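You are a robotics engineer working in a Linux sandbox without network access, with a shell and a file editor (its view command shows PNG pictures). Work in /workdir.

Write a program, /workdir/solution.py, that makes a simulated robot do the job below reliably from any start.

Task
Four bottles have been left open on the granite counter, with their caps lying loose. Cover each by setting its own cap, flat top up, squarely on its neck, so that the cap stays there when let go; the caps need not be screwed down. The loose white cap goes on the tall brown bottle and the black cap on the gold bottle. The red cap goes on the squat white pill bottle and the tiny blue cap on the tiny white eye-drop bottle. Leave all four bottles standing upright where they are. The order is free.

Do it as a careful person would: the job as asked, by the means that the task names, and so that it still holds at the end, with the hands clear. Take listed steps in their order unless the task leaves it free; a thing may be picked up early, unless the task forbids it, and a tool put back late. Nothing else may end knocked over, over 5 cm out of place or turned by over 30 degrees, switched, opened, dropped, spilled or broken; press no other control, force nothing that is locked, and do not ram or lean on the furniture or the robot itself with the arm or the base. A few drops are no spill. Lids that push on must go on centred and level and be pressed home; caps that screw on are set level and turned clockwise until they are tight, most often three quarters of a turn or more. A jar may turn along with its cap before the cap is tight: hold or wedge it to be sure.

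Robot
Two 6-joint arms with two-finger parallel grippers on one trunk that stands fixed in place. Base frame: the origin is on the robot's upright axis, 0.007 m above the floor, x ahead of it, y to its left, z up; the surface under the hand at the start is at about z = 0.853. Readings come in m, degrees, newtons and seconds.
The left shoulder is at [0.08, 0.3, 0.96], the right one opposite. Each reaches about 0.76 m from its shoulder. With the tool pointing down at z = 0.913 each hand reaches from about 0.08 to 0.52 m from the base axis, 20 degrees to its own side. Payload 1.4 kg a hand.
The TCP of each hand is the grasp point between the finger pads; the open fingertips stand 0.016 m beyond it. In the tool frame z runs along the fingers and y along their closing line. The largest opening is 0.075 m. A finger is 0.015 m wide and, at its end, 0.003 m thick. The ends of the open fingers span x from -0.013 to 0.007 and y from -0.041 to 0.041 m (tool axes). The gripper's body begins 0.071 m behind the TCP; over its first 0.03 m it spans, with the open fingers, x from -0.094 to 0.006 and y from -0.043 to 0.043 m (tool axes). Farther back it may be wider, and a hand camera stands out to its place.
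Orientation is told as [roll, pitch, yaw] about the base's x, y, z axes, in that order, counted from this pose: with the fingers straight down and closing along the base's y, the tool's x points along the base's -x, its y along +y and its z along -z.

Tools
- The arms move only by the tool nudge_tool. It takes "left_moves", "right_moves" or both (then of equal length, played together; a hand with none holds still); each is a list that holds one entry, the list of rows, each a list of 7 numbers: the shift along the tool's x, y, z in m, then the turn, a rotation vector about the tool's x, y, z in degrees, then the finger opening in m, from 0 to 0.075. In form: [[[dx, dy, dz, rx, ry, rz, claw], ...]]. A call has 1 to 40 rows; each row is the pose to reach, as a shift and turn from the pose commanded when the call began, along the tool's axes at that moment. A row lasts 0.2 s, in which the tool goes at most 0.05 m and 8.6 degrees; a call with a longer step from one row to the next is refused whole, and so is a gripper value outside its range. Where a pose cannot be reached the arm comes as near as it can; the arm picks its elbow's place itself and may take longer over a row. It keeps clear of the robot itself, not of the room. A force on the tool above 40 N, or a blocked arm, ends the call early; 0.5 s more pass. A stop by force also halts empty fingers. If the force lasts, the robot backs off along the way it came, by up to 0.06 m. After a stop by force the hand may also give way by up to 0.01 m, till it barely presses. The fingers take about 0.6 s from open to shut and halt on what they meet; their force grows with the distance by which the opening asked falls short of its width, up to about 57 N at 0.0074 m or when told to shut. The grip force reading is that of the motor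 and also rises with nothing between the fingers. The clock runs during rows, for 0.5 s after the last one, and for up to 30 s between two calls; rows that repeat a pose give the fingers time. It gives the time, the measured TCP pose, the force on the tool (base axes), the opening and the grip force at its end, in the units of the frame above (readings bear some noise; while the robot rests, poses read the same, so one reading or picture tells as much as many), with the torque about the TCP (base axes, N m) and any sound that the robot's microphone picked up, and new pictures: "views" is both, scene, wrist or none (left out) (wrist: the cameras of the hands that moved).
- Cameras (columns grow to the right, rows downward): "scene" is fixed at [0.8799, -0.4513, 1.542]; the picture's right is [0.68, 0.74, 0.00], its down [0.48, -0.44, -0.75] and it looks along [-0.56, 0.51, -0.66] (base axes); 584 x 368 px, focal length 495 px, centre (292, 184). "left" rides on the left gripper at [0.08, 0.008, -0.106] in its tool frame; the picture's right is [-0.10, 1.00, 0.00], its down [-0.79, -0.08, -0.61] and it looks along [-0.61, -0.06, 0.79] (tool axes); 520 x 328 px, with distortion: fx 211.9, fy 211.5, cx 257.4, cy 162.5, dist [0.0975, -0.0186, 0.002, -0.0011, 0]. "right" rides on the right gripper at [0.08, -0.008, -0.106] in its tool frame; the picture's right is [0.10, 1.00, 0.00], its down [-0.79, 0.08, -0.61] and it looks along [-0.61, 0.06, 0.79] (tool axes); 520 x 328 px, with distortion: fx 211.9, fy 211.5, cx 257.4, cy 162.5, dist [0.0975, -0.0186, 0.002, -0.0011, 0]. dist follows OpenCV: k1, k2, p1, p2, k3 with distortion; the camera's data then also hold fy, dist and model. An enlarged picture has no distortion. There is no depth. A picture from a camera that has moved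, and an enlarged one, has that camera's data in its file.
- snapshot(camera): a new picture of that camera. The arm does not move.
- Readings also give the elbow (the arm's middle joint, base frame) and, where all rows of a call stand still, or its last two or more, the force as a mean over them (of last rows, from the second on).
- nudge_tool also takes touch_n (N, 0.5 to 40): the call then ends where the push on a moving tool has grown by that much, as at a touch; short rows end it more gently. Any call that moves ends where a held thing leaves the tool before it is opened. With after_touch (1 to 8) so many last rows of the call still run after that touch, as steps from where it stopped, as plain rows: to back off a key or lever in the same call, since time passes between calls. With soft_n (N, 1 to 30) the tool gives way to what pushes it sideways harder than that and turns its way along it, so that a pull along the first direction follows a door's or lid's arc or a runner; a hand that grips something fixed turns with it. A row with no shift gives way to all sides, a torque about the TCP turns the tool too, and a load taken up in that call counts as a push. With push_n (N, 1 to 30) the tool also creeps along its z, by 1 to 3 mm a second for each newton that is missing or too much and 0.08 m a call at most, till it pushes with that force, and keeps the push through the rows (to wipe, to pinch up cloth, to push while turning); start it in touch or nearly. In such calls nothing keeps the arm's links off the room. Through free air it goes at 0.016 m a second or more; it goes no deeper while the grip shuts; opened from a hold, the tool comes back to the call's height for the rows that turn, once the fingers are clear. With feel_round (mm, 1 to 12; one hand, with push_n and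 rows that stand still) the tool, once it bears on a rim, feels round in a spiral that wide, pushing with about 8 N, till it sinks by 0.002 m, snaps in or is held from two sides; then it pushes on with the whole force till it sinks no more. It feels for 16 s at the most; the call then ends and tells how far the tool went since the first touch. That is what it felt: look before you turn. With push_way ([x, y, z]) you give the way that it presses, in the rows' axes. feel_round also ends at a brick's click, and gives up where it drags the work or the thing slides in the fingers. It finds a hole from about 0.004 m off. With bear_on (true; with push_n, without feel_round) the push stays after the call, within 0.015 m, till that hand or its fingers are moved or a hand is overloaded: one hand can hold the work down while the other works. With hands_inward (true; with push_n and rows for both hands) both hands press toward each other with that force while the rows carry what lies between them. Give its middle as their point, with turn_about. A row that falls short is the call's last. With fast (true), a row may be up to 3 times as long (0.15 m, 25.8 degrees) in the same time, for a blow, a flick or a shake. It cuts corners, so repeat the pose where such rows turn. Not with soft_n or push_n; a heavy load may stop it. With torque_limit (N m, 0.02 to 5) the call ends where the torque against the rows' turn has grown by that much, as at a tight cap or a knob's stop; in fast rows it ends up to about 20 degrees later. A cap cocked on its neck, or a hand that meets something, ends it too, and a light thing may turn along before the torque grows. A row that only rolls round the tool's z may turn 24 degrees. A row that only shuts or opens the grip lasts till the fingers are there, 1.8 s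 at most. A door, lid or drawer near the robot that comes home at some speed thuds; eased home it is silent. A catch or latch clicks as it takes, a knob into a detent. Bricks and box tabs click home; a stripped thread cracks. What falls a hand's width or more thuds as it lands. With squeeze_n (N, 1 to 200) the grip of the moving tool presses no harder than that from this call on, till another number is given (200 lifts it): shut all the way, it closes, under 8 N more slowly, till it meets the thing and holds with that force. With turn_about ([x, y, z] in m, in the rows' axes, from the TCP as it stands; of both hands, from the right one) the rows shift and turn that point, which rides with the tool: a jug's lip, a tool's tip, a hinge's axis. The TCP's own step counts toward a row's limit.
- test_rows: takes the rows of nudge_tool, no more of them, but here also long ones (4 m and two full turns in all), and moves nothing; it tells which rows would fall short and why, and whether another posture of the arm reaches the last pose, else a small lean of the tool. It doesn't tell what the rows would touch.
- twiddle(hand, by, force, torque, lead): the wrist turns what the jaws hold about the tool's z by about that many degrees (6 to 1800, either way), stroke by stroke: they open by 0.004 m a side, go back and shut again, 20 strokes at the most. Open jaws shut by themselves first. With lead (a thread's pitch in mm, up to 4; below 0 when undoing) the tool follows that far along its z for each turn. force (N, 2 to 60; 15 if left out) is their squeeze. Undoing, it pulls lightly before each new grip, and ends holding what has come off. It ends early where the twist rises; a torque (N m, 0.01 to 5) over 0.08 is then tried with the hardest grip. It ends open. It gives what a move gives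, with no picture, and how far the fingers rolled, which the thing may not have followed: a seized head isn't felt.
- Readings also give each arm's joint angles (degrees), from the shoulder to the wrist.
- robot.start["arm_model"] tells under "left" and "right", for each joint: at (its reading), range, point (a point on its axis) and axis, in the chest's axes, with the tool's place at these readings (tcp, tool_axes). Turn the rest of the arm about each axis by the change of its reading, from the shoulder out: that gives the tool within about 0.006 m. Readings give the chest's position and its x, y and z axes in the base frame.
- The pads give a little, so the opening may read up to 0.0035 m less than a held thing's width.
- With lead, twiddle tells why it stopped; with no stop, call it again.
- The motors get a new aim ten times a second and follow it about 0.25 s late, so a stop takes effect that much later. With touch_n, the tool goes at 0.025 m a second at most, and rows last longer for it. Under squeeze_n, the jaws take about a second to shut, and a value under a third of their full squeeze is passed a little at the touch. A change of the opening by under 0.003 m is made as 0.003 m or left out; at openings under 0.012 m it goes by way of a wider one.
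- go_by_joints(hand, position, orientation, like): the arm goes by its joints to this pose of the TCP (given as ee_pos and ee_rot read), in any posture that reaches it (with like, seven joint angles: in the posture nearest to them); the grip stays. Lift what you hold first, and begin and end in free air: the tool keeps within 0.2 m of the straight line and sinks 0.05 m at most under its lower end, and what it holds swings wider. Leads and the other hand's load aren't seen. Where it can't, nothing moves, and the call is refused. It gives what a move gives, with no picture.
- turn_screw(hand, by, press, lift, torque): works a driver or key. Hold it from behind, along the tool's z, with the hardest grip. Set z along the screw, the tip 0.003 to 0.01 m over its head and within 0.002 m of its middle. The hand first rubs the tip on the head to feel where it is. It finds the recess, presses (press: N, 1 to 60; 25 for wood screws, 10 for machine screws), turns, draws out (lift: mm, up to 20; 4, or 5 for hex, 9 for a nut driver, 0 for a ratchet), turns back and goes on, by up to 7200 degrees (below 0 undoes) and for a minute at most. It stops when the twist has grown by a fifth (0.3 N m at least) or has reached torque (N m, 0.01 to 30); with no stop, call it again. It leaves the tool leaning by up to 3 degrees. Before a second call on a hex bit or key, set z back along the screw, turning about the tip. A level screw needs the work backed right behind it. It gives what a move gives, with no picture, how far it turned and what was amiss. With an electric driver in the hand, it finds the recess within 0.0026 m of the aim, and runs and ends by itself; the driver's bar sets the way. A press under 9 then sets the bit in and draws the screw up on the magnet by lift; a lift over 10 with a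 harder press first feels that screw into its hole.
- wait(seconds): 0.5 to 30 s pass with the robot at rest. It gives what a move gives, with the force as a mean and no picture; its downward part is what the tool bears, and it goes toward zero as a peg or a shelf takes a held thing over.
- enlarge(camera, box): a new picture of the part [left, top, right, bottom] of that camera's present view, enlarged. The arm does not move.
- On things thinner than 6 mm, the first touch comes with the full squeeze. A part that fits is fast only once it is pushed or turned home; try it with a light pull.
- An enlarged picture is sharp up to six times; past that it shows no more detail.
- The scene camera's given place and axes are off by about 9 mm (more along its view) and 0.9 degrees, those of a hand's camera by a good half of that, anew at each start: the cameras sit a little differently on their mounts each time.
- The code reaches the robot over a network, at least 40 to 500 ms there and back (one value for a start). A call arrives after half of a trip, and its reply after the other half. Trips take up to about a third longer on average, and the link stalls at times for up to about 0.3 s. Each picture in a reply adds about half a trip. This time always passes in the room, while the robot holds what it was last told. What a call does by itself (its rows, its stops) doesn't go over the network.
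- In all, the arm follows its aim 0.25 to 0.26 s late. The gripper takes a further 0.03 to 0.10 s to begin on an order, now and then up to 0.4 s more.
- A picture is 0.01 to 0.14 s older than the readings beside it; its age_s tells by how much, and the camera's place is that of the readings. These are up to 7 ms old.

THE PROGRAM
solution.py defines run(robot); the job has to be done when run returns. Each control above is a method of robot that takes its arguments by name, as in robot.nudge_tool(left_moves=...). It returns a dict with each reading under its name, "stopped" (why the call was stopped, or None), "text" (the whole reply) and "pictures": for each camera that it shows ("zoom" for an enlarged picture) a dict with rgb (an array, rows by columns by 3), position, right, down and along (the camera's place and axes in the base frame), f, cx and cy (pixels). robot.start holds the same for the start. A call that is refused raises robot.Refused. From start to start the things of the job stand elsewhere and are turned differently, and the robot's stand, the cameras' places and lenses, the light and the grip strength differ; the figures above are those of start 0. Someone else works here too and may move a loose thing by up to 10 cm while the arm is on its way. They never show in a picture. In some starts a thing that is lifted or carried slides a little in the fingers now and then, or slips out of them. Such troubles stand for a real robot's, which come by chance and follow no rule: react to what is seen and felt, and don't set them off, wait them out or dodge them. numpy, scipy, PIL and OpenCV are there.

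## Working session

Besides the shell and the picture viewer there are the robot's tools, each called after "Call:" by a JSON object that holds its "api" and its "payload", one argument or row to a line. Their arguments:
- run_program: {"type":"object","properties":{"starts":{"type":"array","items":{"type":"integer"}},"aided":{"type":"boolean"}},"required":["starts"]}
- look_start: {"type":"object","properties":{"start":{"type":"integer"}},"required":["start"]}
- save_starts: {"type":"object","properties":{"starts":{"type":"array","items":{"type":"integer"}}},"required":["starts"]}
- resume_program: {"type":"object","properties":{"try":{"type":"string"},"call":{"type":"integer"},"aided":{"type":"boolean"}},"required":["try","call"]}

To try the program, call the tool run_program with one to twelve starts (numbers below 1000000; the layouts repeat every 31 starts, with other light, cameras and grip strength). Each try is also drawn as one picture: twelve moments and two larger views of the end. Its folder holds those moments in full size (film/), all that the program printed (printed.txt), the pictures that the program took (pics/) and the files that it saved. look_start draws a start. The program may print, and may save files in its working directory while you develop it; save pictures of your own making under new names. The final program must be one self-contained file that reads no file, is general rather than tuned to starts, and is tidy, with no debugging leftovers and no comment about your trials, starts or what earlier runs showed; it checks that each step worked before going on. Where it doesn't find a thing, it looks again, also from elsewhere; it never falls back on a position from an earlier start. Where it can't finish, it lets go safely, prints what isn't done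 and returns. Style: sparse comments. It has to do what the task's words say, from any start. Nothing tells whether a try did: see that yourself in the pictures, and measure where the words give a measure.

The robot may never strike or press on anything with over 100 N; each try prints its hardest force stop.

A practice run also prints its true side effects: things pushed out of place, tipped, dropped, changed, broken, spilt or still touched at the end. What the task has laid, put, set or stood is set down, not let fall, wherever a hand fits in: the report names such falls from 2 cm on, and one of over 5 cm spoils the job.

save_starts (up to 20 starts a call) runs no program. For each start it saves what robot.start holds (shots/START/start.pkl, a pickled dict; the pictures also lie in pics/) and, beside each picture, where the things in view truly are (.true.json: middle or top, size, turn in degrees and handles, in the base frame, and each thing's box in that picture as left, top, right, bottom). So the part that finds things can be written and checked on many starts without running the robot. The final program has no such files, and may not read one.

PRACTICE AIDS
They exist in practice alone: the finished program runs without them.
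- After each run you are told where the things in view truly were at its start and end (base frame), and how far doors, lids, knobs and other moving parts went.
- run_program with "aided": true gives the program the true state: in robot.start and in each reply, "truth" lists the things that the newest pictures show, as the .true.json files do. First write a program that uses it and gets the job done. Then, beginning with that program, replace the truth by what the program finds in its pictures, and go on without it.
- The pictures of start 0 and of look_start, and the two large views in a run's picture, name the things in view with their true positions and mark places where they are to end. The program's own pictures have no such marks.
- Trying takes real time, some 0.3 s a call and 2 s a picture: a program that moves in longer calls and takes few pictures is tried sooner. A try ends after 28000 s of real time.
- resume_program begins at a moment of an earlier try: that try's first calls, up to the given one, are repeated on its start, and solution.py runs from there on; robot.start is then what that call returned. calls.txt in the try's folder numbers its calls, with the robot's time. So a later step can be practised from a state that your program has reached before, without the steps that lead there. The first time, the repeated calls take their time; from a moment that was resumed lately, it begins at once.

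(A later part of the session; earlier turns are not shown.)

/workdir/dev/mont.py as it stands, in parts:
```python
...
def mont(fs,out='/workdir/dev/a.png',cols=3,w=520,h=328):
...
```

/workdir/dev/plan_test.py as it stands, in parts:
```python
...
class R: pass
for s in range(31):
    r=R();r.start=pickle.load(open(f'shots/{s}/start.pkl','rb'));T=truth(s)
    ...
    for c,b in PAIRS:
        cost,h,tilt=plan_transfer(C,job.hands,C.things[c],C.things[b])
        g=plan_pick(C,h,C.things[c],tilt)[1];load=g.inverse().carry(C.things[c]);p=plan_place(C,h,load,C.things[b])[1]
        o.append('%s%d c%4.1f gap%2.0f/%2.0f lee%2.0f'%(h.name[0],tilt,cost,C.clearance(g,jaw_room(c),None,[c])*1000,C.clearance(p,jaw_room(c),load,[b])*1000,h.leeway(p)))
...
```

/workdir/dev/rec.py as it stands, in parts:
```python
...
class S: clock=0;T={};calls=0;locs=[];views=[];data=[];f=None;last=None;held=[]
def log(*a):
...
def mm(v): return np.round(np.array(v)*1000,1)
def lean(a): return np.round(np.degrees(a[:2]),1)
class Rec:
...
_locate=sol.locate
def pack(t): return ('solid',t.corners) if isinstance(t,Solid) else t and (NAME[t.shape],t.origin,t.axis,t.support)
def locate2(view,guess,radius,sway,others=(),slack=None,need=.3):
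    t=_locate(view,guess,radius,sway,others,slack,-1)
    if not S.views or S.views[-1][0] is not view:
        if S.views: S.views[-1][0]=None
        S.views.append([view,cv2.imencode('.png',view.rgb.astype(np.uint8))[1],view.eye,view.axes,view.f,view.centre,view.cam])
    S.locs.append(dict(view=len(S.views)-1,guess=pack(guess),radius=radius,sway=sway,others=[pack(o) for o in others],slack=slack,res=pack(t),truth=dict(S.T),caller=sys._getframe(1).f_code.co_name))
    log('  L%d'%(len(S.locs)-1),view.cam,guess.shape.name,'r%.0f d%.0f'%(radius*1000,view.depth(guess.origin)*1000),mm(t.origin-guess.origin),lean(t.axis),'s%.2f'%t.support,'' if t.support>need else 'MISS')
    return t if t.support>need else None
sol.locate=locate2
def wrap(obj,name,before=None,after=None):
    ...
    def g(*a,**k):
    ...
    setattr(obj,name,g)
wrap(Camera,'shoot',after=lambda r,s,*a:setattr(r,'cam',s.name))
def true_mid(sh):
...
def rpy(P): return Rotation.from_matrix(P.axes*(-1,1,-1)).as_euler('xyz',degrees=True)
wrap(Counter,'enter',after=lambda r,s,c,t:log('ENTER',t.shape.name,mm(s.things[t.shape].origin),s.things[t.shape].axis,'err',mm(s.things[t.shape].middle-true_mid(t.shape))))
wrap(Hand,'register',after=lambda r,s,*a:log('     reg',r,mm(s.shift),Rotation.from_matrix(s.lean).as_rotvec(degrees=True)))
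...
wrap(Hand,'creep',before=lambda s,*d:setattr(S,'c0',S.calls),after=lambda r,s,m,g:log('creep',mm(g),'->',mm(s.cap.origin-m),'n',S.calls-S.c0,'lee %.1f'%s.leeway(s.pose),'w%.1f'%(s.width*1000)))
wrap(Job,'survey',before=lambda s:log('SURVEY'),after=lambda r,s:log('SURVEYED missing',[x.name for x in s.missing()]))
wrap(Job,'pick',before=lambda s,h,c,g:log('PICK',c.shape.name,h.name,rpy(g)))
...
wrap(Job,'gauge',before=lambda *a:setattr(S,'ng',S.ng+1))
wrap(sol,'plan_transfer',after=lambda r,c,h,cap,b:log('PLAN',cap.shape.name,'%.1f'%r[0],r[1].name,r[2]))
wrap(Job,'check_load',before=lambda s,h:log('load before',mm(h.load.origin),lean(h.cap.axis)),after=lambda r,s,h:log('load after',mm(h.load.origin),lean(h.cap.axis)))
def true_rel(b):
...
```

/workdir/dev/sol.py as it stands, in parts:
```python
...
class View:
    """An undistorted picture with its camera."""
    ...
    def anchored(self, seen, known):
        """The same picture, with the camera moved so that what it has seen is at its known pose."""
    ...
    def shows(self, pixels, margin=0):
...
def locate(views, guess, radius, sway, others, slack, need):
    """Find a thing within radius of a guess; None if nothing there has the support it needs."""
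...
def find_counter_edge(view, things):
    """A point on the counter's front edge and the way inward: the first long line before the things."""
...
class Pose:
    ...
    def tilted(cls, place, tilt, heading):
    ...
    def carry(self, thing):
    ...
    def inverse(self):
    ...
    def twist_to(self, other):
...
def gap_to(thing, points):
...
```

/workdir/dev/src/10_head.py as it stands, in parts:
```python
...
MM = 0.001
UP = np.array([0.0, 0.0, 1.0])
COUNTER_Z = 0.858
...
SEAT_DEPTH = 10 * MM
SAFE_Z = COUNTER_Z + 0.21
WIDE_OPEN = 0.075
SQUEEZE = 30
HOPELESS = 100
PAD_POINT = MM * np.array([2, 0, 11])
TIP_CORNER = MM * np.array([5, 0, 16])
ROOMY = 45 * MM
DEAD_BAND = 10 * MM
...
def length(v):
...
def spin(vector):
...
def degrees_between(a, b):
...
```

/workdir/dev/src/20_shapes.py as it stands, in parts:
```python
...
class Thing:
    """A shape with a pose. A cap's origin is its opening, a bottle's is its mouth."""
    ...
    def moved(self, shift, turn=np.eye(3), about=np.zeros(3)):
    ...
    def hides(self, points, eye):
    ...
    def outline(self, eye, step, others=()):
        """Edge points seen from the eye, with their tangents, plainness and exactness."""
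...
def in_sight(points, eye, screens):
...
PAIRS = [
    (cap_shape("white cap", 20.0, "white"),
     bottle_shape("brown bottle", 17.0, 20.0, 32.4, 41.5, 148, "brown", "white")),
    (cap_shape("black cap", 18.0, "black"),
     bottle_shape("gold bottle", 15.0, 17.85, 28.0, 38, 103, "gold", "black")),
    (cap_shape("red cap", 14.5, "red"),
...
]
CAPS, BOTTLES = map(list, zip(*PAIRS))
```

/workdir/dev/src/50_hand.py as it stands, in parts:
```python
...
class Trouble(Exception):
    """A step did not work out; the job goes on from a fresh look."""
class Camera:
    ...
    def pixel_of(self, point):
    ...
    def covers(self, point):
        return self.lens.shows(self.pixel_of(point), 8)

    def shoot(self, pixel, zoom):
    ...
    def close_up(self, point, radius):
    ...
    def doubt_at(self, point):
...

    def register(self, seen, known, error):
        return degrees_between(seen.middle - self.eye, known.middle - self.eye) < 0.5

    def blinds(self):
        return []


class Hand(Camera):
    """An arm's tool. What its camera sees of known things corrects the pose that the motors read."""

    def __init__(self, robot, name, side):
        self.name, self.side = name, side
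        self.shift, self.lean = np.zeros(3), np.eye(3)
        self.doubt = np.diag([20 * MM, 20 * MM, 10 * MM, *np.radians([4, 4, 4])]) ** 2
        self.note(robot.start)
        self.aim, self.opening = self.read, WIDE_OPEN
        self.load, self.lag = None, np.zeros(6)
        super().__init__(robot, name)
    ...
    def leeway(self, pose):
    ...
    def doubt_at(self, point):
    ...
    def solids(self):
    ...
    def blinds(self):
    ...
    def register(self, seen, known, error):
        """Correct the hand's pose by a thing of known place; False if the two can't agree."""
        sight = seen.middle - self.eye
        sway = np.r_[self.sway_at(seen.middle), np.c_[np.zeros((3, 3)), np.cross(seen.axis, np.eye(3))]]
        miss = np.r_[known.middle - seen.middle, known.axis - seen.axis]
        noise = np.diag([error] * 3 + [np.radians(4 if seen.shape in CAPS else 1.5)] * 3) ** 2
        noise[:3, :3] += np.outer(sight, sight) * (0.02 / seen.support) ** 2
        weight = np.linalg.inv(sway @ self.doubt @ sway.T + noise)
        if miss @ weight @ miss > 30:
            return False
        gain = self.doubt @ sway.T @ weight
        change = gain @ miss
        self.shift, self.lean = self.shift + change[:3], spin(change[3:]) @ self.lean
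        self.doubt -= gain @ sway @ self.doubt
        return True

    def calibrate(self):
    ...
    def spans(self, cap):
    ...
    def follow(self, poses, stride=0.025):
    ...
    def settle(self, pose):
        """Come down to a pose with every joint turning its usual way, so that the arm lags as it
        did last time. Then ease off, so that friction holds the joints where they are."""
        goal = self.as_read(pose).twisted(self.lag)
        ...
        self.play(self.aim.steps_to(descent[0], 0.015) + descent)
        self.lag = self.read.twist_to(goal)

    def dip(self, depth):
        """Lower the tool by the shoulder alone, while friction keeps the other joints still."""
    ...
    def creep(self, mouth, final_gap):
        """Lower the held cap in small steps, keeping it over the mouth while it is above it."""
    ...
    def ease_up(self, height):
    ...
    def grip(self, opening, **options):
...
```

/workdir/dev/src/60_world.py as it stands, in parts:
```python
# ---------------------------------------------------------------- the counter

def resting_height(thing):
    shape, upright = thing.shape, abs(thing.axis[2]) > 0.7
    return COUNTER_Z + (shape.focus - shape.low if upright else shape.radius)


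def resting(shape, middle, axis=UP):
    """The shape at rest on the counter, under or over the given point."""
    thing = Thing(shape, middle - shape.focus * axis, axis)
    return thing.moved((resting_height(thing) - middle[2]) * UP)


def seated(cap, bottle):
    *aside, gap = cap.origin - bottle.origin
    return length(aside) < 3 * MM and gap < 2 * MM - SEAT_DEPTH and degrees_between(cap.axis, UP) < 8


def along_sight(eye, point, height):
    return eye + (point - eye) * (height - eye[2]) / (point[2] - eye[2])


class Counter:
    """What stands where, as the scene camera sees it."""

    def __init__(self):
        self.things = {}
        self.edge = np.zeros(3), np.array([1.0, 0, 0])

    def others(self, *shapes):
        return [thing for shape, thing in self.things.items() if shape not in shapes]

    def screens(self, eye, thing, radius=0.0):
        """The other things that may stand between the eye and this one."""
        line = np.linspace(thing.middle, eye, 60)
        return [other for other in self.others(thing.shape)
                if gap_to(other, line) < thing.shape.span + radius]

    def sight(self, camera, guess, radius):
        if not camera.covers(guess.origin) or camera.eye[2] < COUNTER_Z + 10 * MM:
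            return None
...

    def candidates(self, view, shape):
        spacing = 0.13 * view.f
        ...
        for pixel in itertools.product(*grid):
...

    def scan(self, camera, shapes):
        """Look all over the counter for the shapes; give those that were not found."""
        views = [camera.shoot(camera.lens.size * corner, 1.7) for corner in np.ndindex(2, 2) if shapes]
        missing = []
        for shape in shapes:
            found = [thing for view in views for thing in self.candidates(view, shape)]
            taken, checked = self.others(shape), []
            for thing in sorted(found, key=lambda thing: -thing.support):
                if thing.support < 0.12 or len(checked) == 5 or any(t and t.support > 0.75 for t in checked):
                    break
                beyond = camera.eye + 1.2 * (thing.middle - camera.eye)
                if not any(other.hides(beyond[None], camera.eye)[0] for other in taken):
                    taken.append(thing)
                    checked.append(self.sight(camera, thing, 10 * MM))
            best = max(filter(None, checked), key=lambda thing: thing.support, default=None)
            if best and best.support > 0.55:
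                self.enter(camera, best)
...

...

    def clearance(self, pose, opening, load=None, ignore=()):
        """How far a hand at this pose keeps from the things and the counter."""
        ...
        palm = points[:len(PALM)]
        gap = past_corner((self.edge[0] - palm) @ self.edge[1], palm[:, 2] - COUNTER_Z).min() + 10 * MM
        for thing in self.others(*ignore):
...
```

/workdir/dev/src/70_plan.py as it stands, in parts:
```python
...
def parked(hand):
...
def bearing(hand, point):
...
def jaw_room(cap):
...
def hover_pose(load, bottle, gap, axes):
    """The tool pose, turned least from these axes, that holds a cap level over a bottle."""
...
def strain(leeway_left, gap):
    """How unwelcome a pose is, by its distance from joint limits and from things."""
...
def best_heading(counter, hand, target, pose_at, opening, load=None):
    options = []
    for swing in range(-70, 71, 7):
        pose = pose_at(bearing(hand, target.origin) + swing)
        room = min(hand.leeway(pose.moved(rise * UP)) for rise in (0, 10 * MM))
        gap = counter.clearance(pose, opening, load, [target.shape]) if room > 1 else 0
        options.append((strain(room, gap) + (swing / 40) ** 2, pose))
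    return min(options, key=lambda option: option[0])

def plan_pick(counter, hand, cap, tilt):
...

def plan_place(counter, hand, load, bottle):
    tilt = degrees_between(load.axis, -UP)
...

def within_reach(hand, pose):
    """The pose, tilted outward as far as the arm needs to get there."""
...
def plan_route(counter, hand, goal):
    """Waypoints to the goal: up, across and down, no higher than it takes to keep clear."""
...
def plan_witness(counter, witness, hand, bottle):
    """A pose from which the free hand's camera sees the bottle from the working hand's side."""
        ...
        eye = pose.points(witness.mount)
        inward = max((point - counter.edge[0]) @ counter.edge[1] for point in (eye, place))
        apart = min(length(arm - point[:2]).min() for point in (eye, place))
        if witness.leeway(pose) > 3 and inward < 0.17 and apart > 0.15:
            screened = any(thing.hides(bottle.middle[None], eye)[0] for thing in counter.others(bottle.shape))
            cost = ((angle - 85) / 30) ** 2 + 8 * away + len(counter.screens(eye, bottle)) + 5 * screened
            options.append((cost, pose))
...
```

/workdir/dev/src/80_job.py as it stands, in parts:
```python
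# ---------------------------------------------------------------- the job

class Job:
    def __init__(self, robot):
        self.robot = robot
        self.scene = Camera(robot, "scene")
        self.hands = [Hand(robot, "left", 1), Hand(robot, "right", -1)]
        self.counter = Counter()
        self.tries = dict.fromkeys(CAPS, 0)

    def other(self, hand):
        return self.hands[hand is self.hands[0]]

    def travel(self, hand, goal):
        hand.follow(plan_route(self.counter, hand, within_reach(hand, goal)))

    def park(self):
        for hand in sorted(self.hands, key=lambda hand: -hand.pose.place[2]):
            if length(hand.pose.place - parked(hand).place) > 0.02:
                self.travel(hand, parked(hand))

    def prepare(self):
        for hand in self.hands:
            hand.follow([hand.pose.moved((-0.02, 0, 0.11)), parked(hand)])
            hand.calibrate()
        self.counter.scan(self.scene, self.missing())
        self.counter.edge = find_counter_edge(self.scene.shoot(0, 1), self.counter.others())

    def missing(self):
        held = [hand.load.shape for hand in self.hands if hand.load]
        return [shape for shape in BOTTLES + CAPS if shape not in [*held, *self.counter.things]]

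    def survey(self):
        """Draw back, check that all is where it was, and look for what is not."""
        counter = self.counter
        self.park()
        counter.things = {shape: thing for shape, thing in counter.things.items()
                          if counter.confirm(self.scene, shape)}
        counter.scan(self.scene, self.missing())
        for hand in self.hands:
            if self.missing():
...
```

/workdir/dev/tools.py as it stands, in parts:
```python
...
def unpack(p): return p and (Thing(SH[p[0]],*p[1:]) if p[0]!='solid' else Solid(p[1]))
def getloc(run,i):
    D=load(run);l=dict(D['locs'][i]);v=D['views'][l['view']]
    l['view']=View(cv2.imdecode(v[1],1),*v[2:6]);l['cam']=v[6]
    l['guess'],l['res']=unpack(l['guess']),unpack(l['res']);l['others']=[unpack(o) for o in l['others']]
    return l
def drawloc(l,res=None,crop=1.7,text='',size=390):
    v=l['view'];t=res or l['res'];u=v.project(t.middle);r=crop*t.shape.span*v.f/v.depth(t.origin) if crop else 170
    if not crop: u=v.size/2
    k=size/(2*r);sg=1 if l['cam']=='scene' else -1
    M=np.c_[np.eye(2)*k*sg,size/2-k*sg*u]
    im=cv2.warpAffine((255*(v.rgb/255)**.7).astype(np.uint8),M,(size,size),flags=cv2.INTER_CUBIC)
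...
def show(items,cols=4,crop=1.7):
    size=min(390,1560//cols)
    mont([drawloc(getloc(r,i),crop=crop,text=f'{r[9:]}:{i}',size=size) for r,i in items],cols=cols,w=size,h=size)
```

```bash
cd /workdir/dev && python - <<'EOF'
import re
def sub(f,a,b):
    s=open(f).read(); assert a in s,(f,a); open(f,'w').write(s.replace(a,b,1))
f='src/50_hand.py'
sub(f,'''    def register(self, seen, known, error):
        return degrees_between(seen.middle - self.eye, known.middle - self.eye) < 0.5
''','''    def register(self, seen, known, error):
        return degrees_between(seen.middle - self.eye, known.middle - self.eye) < 0.7

    def level(self, sightings):
        """Correct the camera so that what it has seen stands upright on the counter; give that."""
        rows = [np.diag([1 / (15 * MM), np.degrees(1), np.degrees(1), 0])]
        for seen in sightings:
            x, y, z = seen.middle - self.eye
            rows.append(np.array([[1, y, -x, resting_height(seen) - seen.middle[2]]]) / (0.012 * z))
            if seen.shape in BOTTLES:
                rows.append(np.array([[0, 1, 0, seen.axis[1]], [0, 0, -1, seen.axis[0]]]) / np.radians(1.5))
        rows = np.concatenate(rows)
        rise, roll, pitch = np.linalg.lstsq(rows[:, :3], rows[:, 3], rcond=None)[0]
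        turn, eye = spin((roll, pitch, 0)), self.eye
        self.mount, self.mount_axes = eye + rise * UP, self.mount_axes @ turn.T
        return [seen.moved(rise * UP, turn, eye) for seen in sightings]
''')
sub(f,'''        return self.lens.shows(self.pixel_of(point), 8)
''','''        return self.eye[2] > COUNTER_Z + 10 * MM and self.lens.shows(self.pixel_of(point), 10)
''')
sub(f,'''        sight = seen.middle - self.eye
        sway =''','''        self.doubt[:3, :3] += np.eye(3) * MM ** 2
        sight = seen.middle - self.eye
        sway =''')
sub(f,'(0.02 / seen.support) ** 2','(0.015 / seen.support ** 2) ** 2')
sub(f,'''        self.lag = self.read.twist_to(goal)
''','''        lag = self.read.twist_to(goal)
        self.lag = lag / max(1, length(lag[:3]) / (12 * MM))
''')
sub('src/10_head.py','HOPELESS = 100\n','HOPELESS = 100\nREGRASP = 30\nPLAIN = 0.78\n')
sub('src/20_shapes.py','CAPS, BOTTLES = map(list, zip(*PAIRS))\n','CAPS, BOTTLES = map(list, zip(*PAIRS))\nBOTTLE_OF = dict(PAIRS)\n')
s=open('src/60_world.py').read()
clear=s[s.index('    def clearance('):]
cand=s[s.index('    def candidates('):s.index('    def scan(')]
open('src/60_world.py','w').write('''# ---------------------------------------------------------------- the counter

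def resting_height(thing):
    shape, upright = thing.shape, abs(thing.axis[2]) > 0.7
    return COUNTER_Z + (shape.focus - shape.low if upright else shape.radius)


def resting(shape, middle, axis=UP, support=0.0):
    """The shape at rest on the counter, under or over the given point."""
    thing = Thing(shape, middle - shape.focus * axis, axis, support)
    return thing.moved((resting_height(thing) - middle[2]) * UP)


def sunk(cap, bottle, depth):
    *aside, gap = cap.origin - bottle.origin
    return length(aside) < 3 * MM and gap < -depth


def along_sight(eye, point, height):
    return eye + (point - eye) * (height - eye[2]) / (point[2] - eye[2])


class Counter:
    """What stands where, in the scene camera's frame."""

    def __init__(self):
        self.things = {}
        self.edge = np.array([0.4, 0, COUNTER_Z]), np.array([1.0, 0, 0])

    def others(self, *shapes):
        return [thing for shape, thing in self.things.items() if shape not in shapes]

    def inward(self, points):
        return (points - self.edge[0]) @ self.edge[1]

    def capped(self, cap):
        pair = [self.things.get(shape) for shape in (cap, BOTTLE_OF[cap])]
        return all(pair) and sunk(*pair, 0.7 * SEAT_DEPTH)

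    def screens(self, eye, thing, radius=0.0):
        """The other things that may stand between the eye and this one."""
        line = np.linspace(thing.middle, eye, 60)
        return [other for other in self.others(thing.shape)
                if gap_to(other, line) < thing.shape.span + radius]

    def exposed(self, eye, thing, blinds=()):
        """Whether most of a thing can be seen from the eye."""
        points, _, _, exact = thing.outline(eye, 4 * MM)
        seen = in_sight(points, eye, [*self.screens(eye, thing), *blinds])
        return np.average(seen, weights=exact ** 2) > 0.6

    def sight(self, camera, guess, radius):
        if not camera.covers(guess.origin):
            return None
        view = camera.close_up(guess.middle, 1.3 * guess.shape.span + radius)
        slack = max(radius, 0.04 * length(guess.middle - view.eye))
        screens = [*self.screens(view.eye, guess, radius), *camera.blinds()]
        return locate([view], guess, radius, 3, screens, slack, 0.45)

    def confirm(self, camera, known, error=3 * MM):
        """Whether the camera sees a thing about where it was. The camera takes its bearings from it."""
        if not self.exposed(camera.eye, known, camera.blinds()):
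            return False
        seen = self.sight(camera, known, 10 * MM + 2.5 * camera.doubt_at(known.middle))
        return bool(seen) and camera.register(seen, known, error)

    def grounded(self, camera, seen):
        """A thing's place, weighing its apparent size against the counter's height."""
        sight = seen.middle - camera.eye
        drop = resting_height(seen) - seen.middle[2]
        middle = seen.middle + sight * drop * sight[2] / (sight[2] ** 2 + 0.12 ** 2)
        return resting(seen.shape, middle, UP, seen.support)

    def enter(self, thing):
        self.things[thing.shape] = thing

'''+cand+'''    def scan(self, camera, shapes):
        """Look all over the counter; give what looks like each shape in turn, the likeliest first."""
        views = [camera.shoot(camera.lens.size * corner, 1.7) for corner in np.ndindex(2, 2) if shapes]
        for shape in shapes:
            found = [thing for view in views for thing in self.candidates(view, shape)]
            taken, checks = self.others(shape), 0
            for thing in sorted(found, key=lambda thing: -thing.support):
                if thing.support < 0.12 or checks == 5 or shape in self.things:
                    break
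                beyond = camera.eye + 1.2 * (thing.middle - camera.eye)
                if in_sight(beyond[None], camera.eye, taken)[0]:
                    taken.append(thing)
                    checks += 1
                    yield from filter(None, [self.sight(camera, thing, 10 * MM)])

'''+clear.replace("(self.edge[0] - palm) @ self.edge[1]","-self.inward(palm)"))
f='src/70_plan.py'
sub(f,'''    for swing in range(-70, 71, 7):
        pose = pose_at(bearing(hand, target.origin) + swing)
        room = min(hand.leeway(pose.moved(rise * UP)) for rise in (0, 10 * MM))
        gap = counter.clearance(pose, opening, load, [target.shape]) if room > 1 else 0
        options.append((strain(room, gap) + (swing / 40) ** 2, pose))
''','''    for swing in range(-84, 85, 7):
        pose = pose_at(bearing(hand, target.origin) + swing)
        room = min(hand.leeway(pose.moved(rise * UP)) for rise in (0, 10 * MM))
        gap = counter.clearance(pose, opening, load, [target.shape]) if room > 1 else 0
        blind = gap <= 0 or not counter.exposed(pose.points(hand.mount) + 0.02 * UP, target)
        options.append((strain(room, gap) + (swing / 40) ** 2 + 6 * blind, pose))
''')
s=open(f).read()
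a,b=s.index('def plan_place('),s.index('def within_reach(')
s=s[:a]+'''def plan_place(counter, hand, load, target):
    tilt = degrees_between(load.axis, -UP)

    def pose_at(heading):
        return hover_pose(load, target, 0, Pose.tilted(target.origin, tilt, heading).axes)

    cost, pose = best_heading(counter, hand, target, pose_at, jaw_room(load.shape), load)
    if target.shape in BOTTLES:
        cost += ((tilt - 28) / (14 if tilt > 28 else 3)) ** 2
    return cost, pose


def plan_transfer(counter, hands, cap, bottle):
    """The easiest way from cap to bottle, with a stop on the counter if need be: cost, hand, grasp."""
    options = []
    for hand, tilt in itertools.product(hands, (2, 10, 18, *range(26, 67, 4))):
        cost, grasp = plan_pick(counter, hand, cap, tilt)
        onward = plan_place(counter, hand, grasp.inverse().carry(cap), bottle)[0] if cost < HOPELESS else cost
        options.append((cost + min(onward, REGRASP), hand, grasp))
    return min(options, key=lambda option: option[0])


def plan_set_down(counter, hands, hand):
    """A clear spot near the counter's edge, from which the held cap can go on to its bottle."""
    (corner, inward), shape = counter.edge, hand.load.shape
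    bottle, options = counter.things.get(BOTTLE_OF[shape]), []
    for offset, depth in itertools.product(np.arange(-0.36, 0.37, 0.06), (0.06, 0.11)):
        spot = resting(shape, corner + depth * inward + offset * np.cross(UP, inward))
        cost, pose = plan_place(counter, hand, hand.load, spot)
        onward = plan_transfer(counter, hands, spot, bottle)[0] if bottle and cost < 10 else HOPELESS
        options.append((cost + onward, spot, pose))
    return min(options, key=lambda option: option[0])[1:]


'''+s[b:]
s=s.replace("max((point - counter.edge[0]) @ counter.edge[1] for point in (eye, place))","counter.inward(np.array([eye, place])).max()")
s=s.replace('''            screened = any(thing.hides(bottle.middle[None], eye)[0] for thing in counter.others(bottle.shape))
''','''            screened = not counter.exposed(eye, bottle)
''')
open(f,'w').write(s)
open('src/80_job.py','w').write('''# ---------------------------------------------------------------- the job

class Job:
    def __init__(self, robot):
        self.robot = robot
        self.scene = Camera(robot, "scene")
        self.hands = [Hand(robot, "left", 1), Hand(robot, "right", -1)]
        self.cameras = [self.scene, *self.hands]
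        self.counter = Counter()
        self.setbacks = dict.fromkeys(CAPS, 0)

    def travel(self, hand, goal):
        hand.follow(plan_route(self.counter, hand, within_reach(hand, goal)))

    def park(self):
        for hand in sorted(self.hands, key=lambda hand: self.counter.inward(hand.pose.place)):
            if length(hand.pose.place - parked(hand).place) > 0.03:
                self.travel(hand, parked(hand))

    def prepare(self):
        counter, scene = self.counter, self.scene
        for hand in self.hands:
            hand.follow([hand.pose.moved((-0.02, 0, 0.11)), parked(hand)])
            hand.calibrate()
        sightings = []
        for seen in counter.scan(scene, BOTTLES + CAPS):
            if seen.support > PLAIN:
                sightings.append(seen)
                counter.enter(counter.grounded(scene, seen))
        for seen in scene.level(sightings):
            counter.enter(counter.grounded(scene, seen))
        if sightings:
            counter.edge = find_counter_edge(scene.shoot(0, 1), counter.others())

    def missing(self, shapes):
        held = [hand.load.shape for hand in self.hands if hand.load]
        return [shape for shape in shapes if shape not in [*held, *self.counter.things]]

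    def take_bearings(self, camera, target, count=3):
        """Fix the pose of a camera that has moved by the things round a target, bottles first."""
        def distance(thing):
            return length((thing.origin - target.origin)[:2])

        if camera.doubt_at(target.origin) < 4 * MM:
            return
        marks = sorted(self.counter.others(target.shape), key=lambda t: distance(t) + 0.15 * (t.shape in CAPS))
        for thing in marks[:count + 2]:
            if count:
                count -= self.counter.confirm(camera, thing, 1.5 * MM + 0.015 * distance(thing))

    def borne_out(self, thing, cameras):
        for camera in cameras:
            self.take_bearings(camera, thing, 2)
            if self.counter.confirm(camera, thing):
                return True
        return False

    def refresh(self, shape):
        """Keep a thing on the counter in mind only if some camera still sees it there."""
        counter = self.counter
        known = counter.things.pop(shape, None)
        if not known or known.origin[2] > resting_height(known) + 25 * MM:
            return
        seen = counter.sight(self.scene, known, 12 * MM)
        if seen and seen.support > PLAIN:
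            counter.enter(counter.grounded(self.scene, seen))
        elif seen and self.scene.register(seen, known, 0) or self.borne_out(known, self.hands):
            counter.enter(known)

    def lookouts(self):
        """The cameras where they are, and then the hands' cameras at other places."""
        yield from self.cameras
        for (y, heading), hand in itertools.product(((0.1, 5), (0.5, -35)), self.hands):
            self.travel(hand, Pose.tilted((0.33, y * hand.side, 1.12), 20, heading * hand.side))
            yield hand
            self.park()

    def hunt(self, shapes):
        """Look for whichever of the shapes are missing. A doubtful find needs a second camera."""
        counter = self.counter
        middle = Thing(None, counter.edge[0] + 0.1 * counter.edge[1])
        for camera in self.lookouts() if self.missing(shapes) else ():
            self.take_bearings(camera, middle, 4)
            for seen in counter.scan(camera, self.missing(shapes)):
                thing = counter.grounded(camera, seen)
                if seen.support > PLAIN or self.borne_out(thing, [c for c in self.cameras if c is not camera]):
                    counter.enter(thing)
            if not self.missing(shapes):
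                break
        self.park()

    def survey(self):
        """Draw back, check that all is where it was, and look for what is not."""
        things = self.counter.things
        self.park()
        for shape in BOTTLES + CAPS:
            self.refresh(shape)
        self.hunt(BOTTLES)
        for cap in self.missing(CAPS):
            if BOTTLE_OF[cap] in things and cap in self.handled:
                self.inspect(cap, things[BOTTLE_OF[cap]])
        self.hunt(CAPS)

    def inspect(self, shape, bottle):
        """Note how a loose cap sits on its bottle, if it is there."""
        guess = Thing(shape, bottle.origin - SEAT_DEPTH * UP)
        views = self.neck_views(bottle, guess)
        for sway, need in ((3, 0.6), (15, 0.45)):
            cap = self.cap_in(views, guess, sway, need)
            if cap:
                return self.counter.enter(cap)

    def neck_views(self, bottle, cap):
        """Pictures of a neck and the cap over it, each placed by the neck as it shows it."""
        views, middle = [], (cap.middle + bottle.middle) / 2
        for camera in sorted(self.cameras, key=lambda camera: length(camera.eye - middle)):
            if camera.covers(middle):
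                radius = 7 * MM + 2 * camera.doubt_at(middle)
                view = camera.close_up(middle, length(cap.middle - middle) + 1.2 * cap.shape.span + radius)
                screens = [cap, *self.counter.screens(view.eye, bottle)]
                neck = locate([view], bottle, radius, 2, screens, max(radius, 0.03 * view.depth(middle)), 0.4)
                if neck:
                    views.append(view.anchored(neck, bottle))
                    camera.register(neck, bottle, 0.3 * MM)
        return views

    def cap_in(self, views, guess, sway, need):
        screens = {thing for view in views for thing in self.counter.screens(view.eye, guess)
                   if thing.shape is not BOTTLE_OF[guess.shape]}
        nearest = min(self.hands, key=lambda hand: length(hand.pose.place - guess.origin))
        radius = (4 + 0.6 * sway) * MM
        return views and locate(views, guess, radius, sway, [*screens, *nearest.solids()], 3 * MM, need)

    def gauge(self, hand, bottle):
        """The held cap's pose over the bottle. It may have slid in the fingers."""
        views = self.neck_views(bottle, hand.cap)
        for sway, need in ((5, 0.55), (15, 0.4)):
            cap = self.cap_in(views, hand.cap, sway, need)
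            if cap:
                hand.load = hand.pose.inverse().carry(cap)
                return cap
        raise Trouble(f"the {hand.load.shape.name} is not seen over the {bottle.shape.name}")

    def check_way(self, hand, things):
        """Make sure that none of these has been moved since the way was planned."""
        for thing in things:
            if not self.borne_out(thing, sorted(self.cameras, key=lambda c: c not in (self.scene, hand))):
                raise Trouble(f"the {thing.shape.name} is not seen where it was")

    def bottles_near(self, *points):
        return [thing for thing in self.counter.others(*CAPS)
                if length((np.array(points) - thing.origin)[:, :2]).min() < 0.2]

    def home_in(self, hand, target):
        """Fix the hand's pose by its target; where that is hidden, another camera has to see it."""
        self.take_bearings(hand, target, 1)
        if not self.counter.confirm(hand, target, 0.5 * MM):
            self.check_way(hand, [target])

    def stand_off(self, hand, pose, target):
        x, y, _ = np.cross(pose.axes[:, 1], UP)
        place = pose.place - 0.1 * np.array([x, y, 0])
        self.travel(hand, Pose.tilted((*place[:2], SAFE_Z), 32, np.degrees(np.arctan2(y, x))))
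        self.take_bearings(hand, target)
        self.check_way(hand, self.bottles_near(place, pose.place))

    def pick(self, hand, cap, grasp):
        shape = cap.shape
        hand.opening = jaw_room(shape)
        self.take_bearings(hand, cap, 2)
        self.stand_off(hand, grasp, cap)
        for rise in (0.12, 0.06):
            self.travel(hand, grasp.moved(rise * UP))
            self.home_in(hand, cap)
        hand.settle(within_reach(hand, grasp.moved(0.022 * UP)))
        self.home_in(hand, cap)
        hand.settle(grasp.moved(3 * MM * UP))
        for _ in range(4):
            if length(hand.pose.place - grasp.place) > 1.8 * MM:
                hand.settle(grasp)
        if length(hand.pose.place - grasp.place) > 5 * MM:
            raise Trouble(f"the fingers did not get down round the {shape.name}")
        hand.grip(0, squeeze_n=SQUEEZE)
        if not hand.spans(shape):
            hand.grip(jaw_room(shape))
            raise Trouble(f"the fingers did not close on the {shape.name}")
        load = hand.pose.inverse().carry(self.counter.things.pop(shape))
        hand.load = Thing(shape, load.origin * (1, 0, 1), load.axis * (1, 0, 1))
        self.handled.add(shape)
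        hand.follow([within_reach(hand, grasp.moved(0.03 * UP))], 0.012)

    def approach(self, hand, bottle, pose):
        witness = self.hands[hand is self.hands[0]]
        self.check_way(hand, self.bottles_near(hand.pose.place, pose.place))
        self.travel(hand, pose.moved(0.035 * UP))
        self.home_in(hand, bottle)
        witness.opening = WIDE_OPEN
        self.travel(witness, plan_witness(self.counter, witness, hand, bottle))
        self.take_bearings(witness, bottle, 1)
        self.gauge(hand, bottle)
        level = hover_pose(hand.load, bottle, 10 * MM, pose.axes)
        if length(level.twist_to(pose)[3:]) > np.radians(10):
            raise Trouble(f"the {hand.load.shape.name} has turned in the fingers")
        hand.settle(level)

    def seat(self, hand, bottle):
        """Line the cap up and lower it, again and again, until it is seen all the way on the neck."""
        axes = hand.pose.axes
        for _ in range(25):
            cap = self.gauge(hand, bottle)
            *aside, gap = cap.origin - bottle.origin
            if sunk(cap, bottle, 0.8 * SEAT_DEPTH):
                return
            if sunk(cap, bottle, 1.5 * MM):
                hand.creep(bottle.origin, MM - SEAT_DEPTH)
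                continue
            hand.ease_up(bottle.origin[2] + 1.5 * MM)
            if length(aside) > 4 * MM or degrees_between(cap.axis, UP) > 3.5:
                hand.settle(hover_pose(hand.load, bottle, 7 * MM, axes))
            else:
                hand.creep(bottle.origin, 4 * MM if gap > 6 * MM else -3 * MM)
        raise Trouble(f"the {cap.shape.name} would not go over the neck")

    def let_go(self, hand):
        shape, hand.load = hand.load.shape, None
        hand.grip(jaw_room(shape))
        hand.follow([within_reach(hand, hand.pose.moved(0.035 * UP))], 0.008)

    def set_down(self, hand):
        spot, pose = plan_set_down(self.counter, self.hands, hand)
        self.stand_off(hand, pose, spot)
        self.travel(hand, pose.moved(0.04 * UP))
        self.take_bearings(hand, spot, 2)
        hand.settle(pose.moved(6 * MM * UP))
        hand.creep(hand.cap.origin, -12 * MM)
        self.let_go(hand)

    def next_pick(self):
        things = self.counter.things
        plans = [(*plan_transfer(self.counter, self.hands, things[cap], things[bottle]), things[cap])
                 for cap, bottle in PAIRS
                 if cap in things and bottle in things and not self.counter.capped(cap)]
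        plans = [(cost + 15 * self.setbacks[cap.shape], hand, cap, grasp) for cost, hand, grasp, cap in plans]
        cost, *choice = min(plans, key=lambda plan: plan[0], default=[HOPELESS])
        return choice if cost < HOPELESS else None

    def advance(self):
        """Take one cap as far as it will go; False when nothing is left that can be done."""
        self.survey()
        hand = next((hand for hand in self.hands if hand.load), None)
        if not hand:
            choice = self.next_pick()
            if not choice:
                return False
            hand, cap, grasp = choice
            self.setbacks[cap.shape] += 1
            self.pick(hand, cap, grasp)
            self.approaches = 0
        bottle = self.counter.things.get(BOTTLE_OF[hand.load.shape])
        cost, pose = plan_place(self.counter, hand, hand.load, bottle) if bottle else (HOPELESS, None)
        self.approaches += 1
        if cost > REGRASP or self.approaches > 3:
            self.set_down(hand)
        else:
            self.approach(hand, bottle, pose)
            self.seat(hand, bottle)
            self.let_go(hand)
        return True

    def attempt(self, step, *arguments):
        try:
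            return step(*arguments)
        except (Trouble, self.robot.Refused) as trouble:
            print(f"Setback: {trouble}.")
            return True

    def work(self):
        self.attempt(self.prepare)
        for _ in range(24):
            if not self.attempt(self.advance):
                break
        for hand in self.hands:
            if hand.load:
                self.attempt(self.set_down, hand)
        self.attempt(self.park)
        for cap, bottle in PAIRS:
            if not self.counter.capped(cap):
                print(f"Not done: the {cap.name} is not seen on the {bottle.name}.")


def run(robot):
    Job(robot).work()
'''.replace('''        self.setbacks = dict.fromkeys(CAPS, 0)
''','''        self.setbacks = dict.fromkeys(CAPS, 0)
        self.handled, self.approaches = set(), 0
'''))
s=open('rec.py').read()
a,b=s.index('def locate2('),s.index('sol.locate=locate2')
s=s[:a]+'''def locate2(views,guess,radius,sway,others,slack,need):
    t=_locate(views,guess,radius,sway,others,slack,-1)
    S.locs.append(dict(views=[(S.ids[id(v.rgb)],v.eye,v.axes,v.f,v.centre) for v in views],guess=pack(guess),radius=radius,sway=sway,others=[pack(o) for o in others],slack=slack,res=pack(t),truth=dict(S.T),caller=sys._getframe(1).f_code.co_name))
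    log('  L%d'%(len(S.locs)-1),'+'.join(S.views[S.ids[id(v.rgb)]][1] for v in views),guess.shape.name,'r%.0f d%.0f'%(radius*1000,views[0].depth(guess.origin)*1000),mm(t.origin-guess.origin),lean(t.axis),'s%.2f'%t.support,'' if t.support>need else 'MISS')
    return t if t.support>need else None
S.ids={}
def shot(r,s,*a):
    S.ids[id(r.rgb)]=len(S.views);S.views.append((cv2.imencode('.png',r.rgb.astype(np.uint8))[1],s.name))
'''+s[b:]
s=s.replace("after=lambda r,s,*a:setattr(r,'cam',s.name))","after=shot)")
s=s.replace("after=lambda r,s,c,t:log('ENTER',t.shape.name,mm(s.things[t.shape].origin),s.things[t.shape].axis,","after=lambda r,s,t:log('ENTER',t.shape.name,mm(t.origin),np.round(t.axis*100).astype(int),'s%.2f'%t.support,")
s=re.sub(r"wrap\(Job,'check_load'.*\n","",s)
s=re.sub(r"wrap\(sol,'fuse'.*\n","",s)
s=re.sub(r"wrap\(Job,'gauge',after=.*\n","wrap(Job,'gauge',after=lambda r,s,h,b:log('GAUGE',mm(r.origin-b.origin),lean(r.axis),'s%.2f'%r.support,'load',mm(h.load.origin),'%.0f'%degrees_between(h.load.axis,-UP),'true',*true_rel(b)))\nwrap(Job,'set_down',before=lambda s,h:(log('SETDOWN'),print('SETDOWN',end='; ')))\n",s)
s=s.replace("'%.1f'%r[0],r[1].name,r[2]))","'%.1f'%r[0],r[1].name,rpy(r[2])))")
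s=s.replace("s.missing()]","s.missing(BOTTLES+CAPS)]").replace("    if S.views: S.views[-1][0]=None\n    pickle","    pickle")
open('rec.py','w').write(s)
s=open('tools.py').read()
a,b=s.index('def getloc('),s.index('def drawloc(')
s=s[:a]+'''def getloc(run,i):
    D=load(run);l=dict(D['locs'][i])
    if 'view' in l:
        v=D['views'][l['view']];l['views']=[View(cv2.imdecode(v[1],1),*v[2:6])];l['cams']=[v[6]]
    else:
        l['cams']=[D['views'][v[0]][1] for v in l['views']];l['views']=[View(cv2.imdecode(D['views'][v[0]][0],1),*v[1:]) for v in l['views']]
    l['view'],l['cam']=l['views'][0],l['cams'][0]
    l['guess'],l['res']=unpack(l['guess']),unpack(l['res']);l['others']=[unpack(o) for o in l['others']]
    return l
'''+s[b:]
s=s.replace("mont([drawloc(getloc(r,i),crop=crop,text=f'{r[9:]}:{i}',size=size) for r,i in items]","mont([drawloc(dict(l,view=v,cam=c),crop=crop,text=f'{r[9:]}:{i}',size=size) for r,i in items for l in [getloc(r,i)] for v,c in zip(l['views'],l['cams'])]")
open('tools.py','w').write(s)
s=open('plan_test.py').read()
s=s.replace("cost,h,tilt=plan_transfer","cost,h,g=plan_transfer").replace("g=plan_pick(C,h,C.things[c],tilt)[1];","tilt=round(degrees_between(g.axes[:,2],-UP));").replace("for s in range(31)","for s in map(int,sys.argv[1:])")
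open('plan_test.py','w').write(s)
EOF
./build.sh; python plan_test.py 3 6 11 13 16 19 24 29; df -h /workdir | tail -1; du -sh ../runs
```

```text
 3 r42 c 1.0 gap45/45 lee11 | r58 c13.6 gap13/45 lee32 | l50 c 3.3 gap35/45 lee 8 | l46 c 2.3 gap45/45 lee 7 3.9
 6 r54 c 3.4 gap45/45 lee10 | r46 c 2.4 gap32/45 lee10 | l26 c11.2 gap13/45 lee21 | l30 c 0.1 gap40/45 lee15 4.1
11 r42 c 6.8 gap28/45 lee31 | r46 c 4.3 gap38/45 lee11 | l38 c 0.9 gap45/45 lee 8 | l34 c 0.2 gap45/45 lee 9 4.7
13 r54 c 3.9 gap45/45 lee 8 | r46 c 2.0 gap45/45 lee 8 | l26 c 6.4 gap18/45 lee29 | l42 c 1.2 gap39/40 lee10 5.4
16 r38 c 3.2 gap36/45 lee19 | l66 c153.3 gap 1/45 lee31 | l34 c 4.0 gap28/45 lee12 | l30 c 0.0 gap45/45 lee26 3.9
19 r42 c 5.5 gap31/45 lee26 | r54 c 7.9 gap32/45 lee 8 | l38 c 1.2 gap36/45 lee 9 | l66 c 9.7 gap45/31 lee 6 3.6
24 r50 c 2.5 gap45/45 lee11 | r34 c 4.7 gap27/45 lee12 | l58 c 9.2 gap21/40 lee 8 | l26 c 3.2 gap31/45 lee19 3.8
29 r46 c 1.7 gap45/45 lee10 | r54 c16.2 gap38/12 lee 5 | l34 c 0.2 gap40/45 lee11 | l30 c 0.9 gap34/45 lee20 5.0
/dev/vda        252G  4.4G   77G   6% /
2.8G	../runs
```

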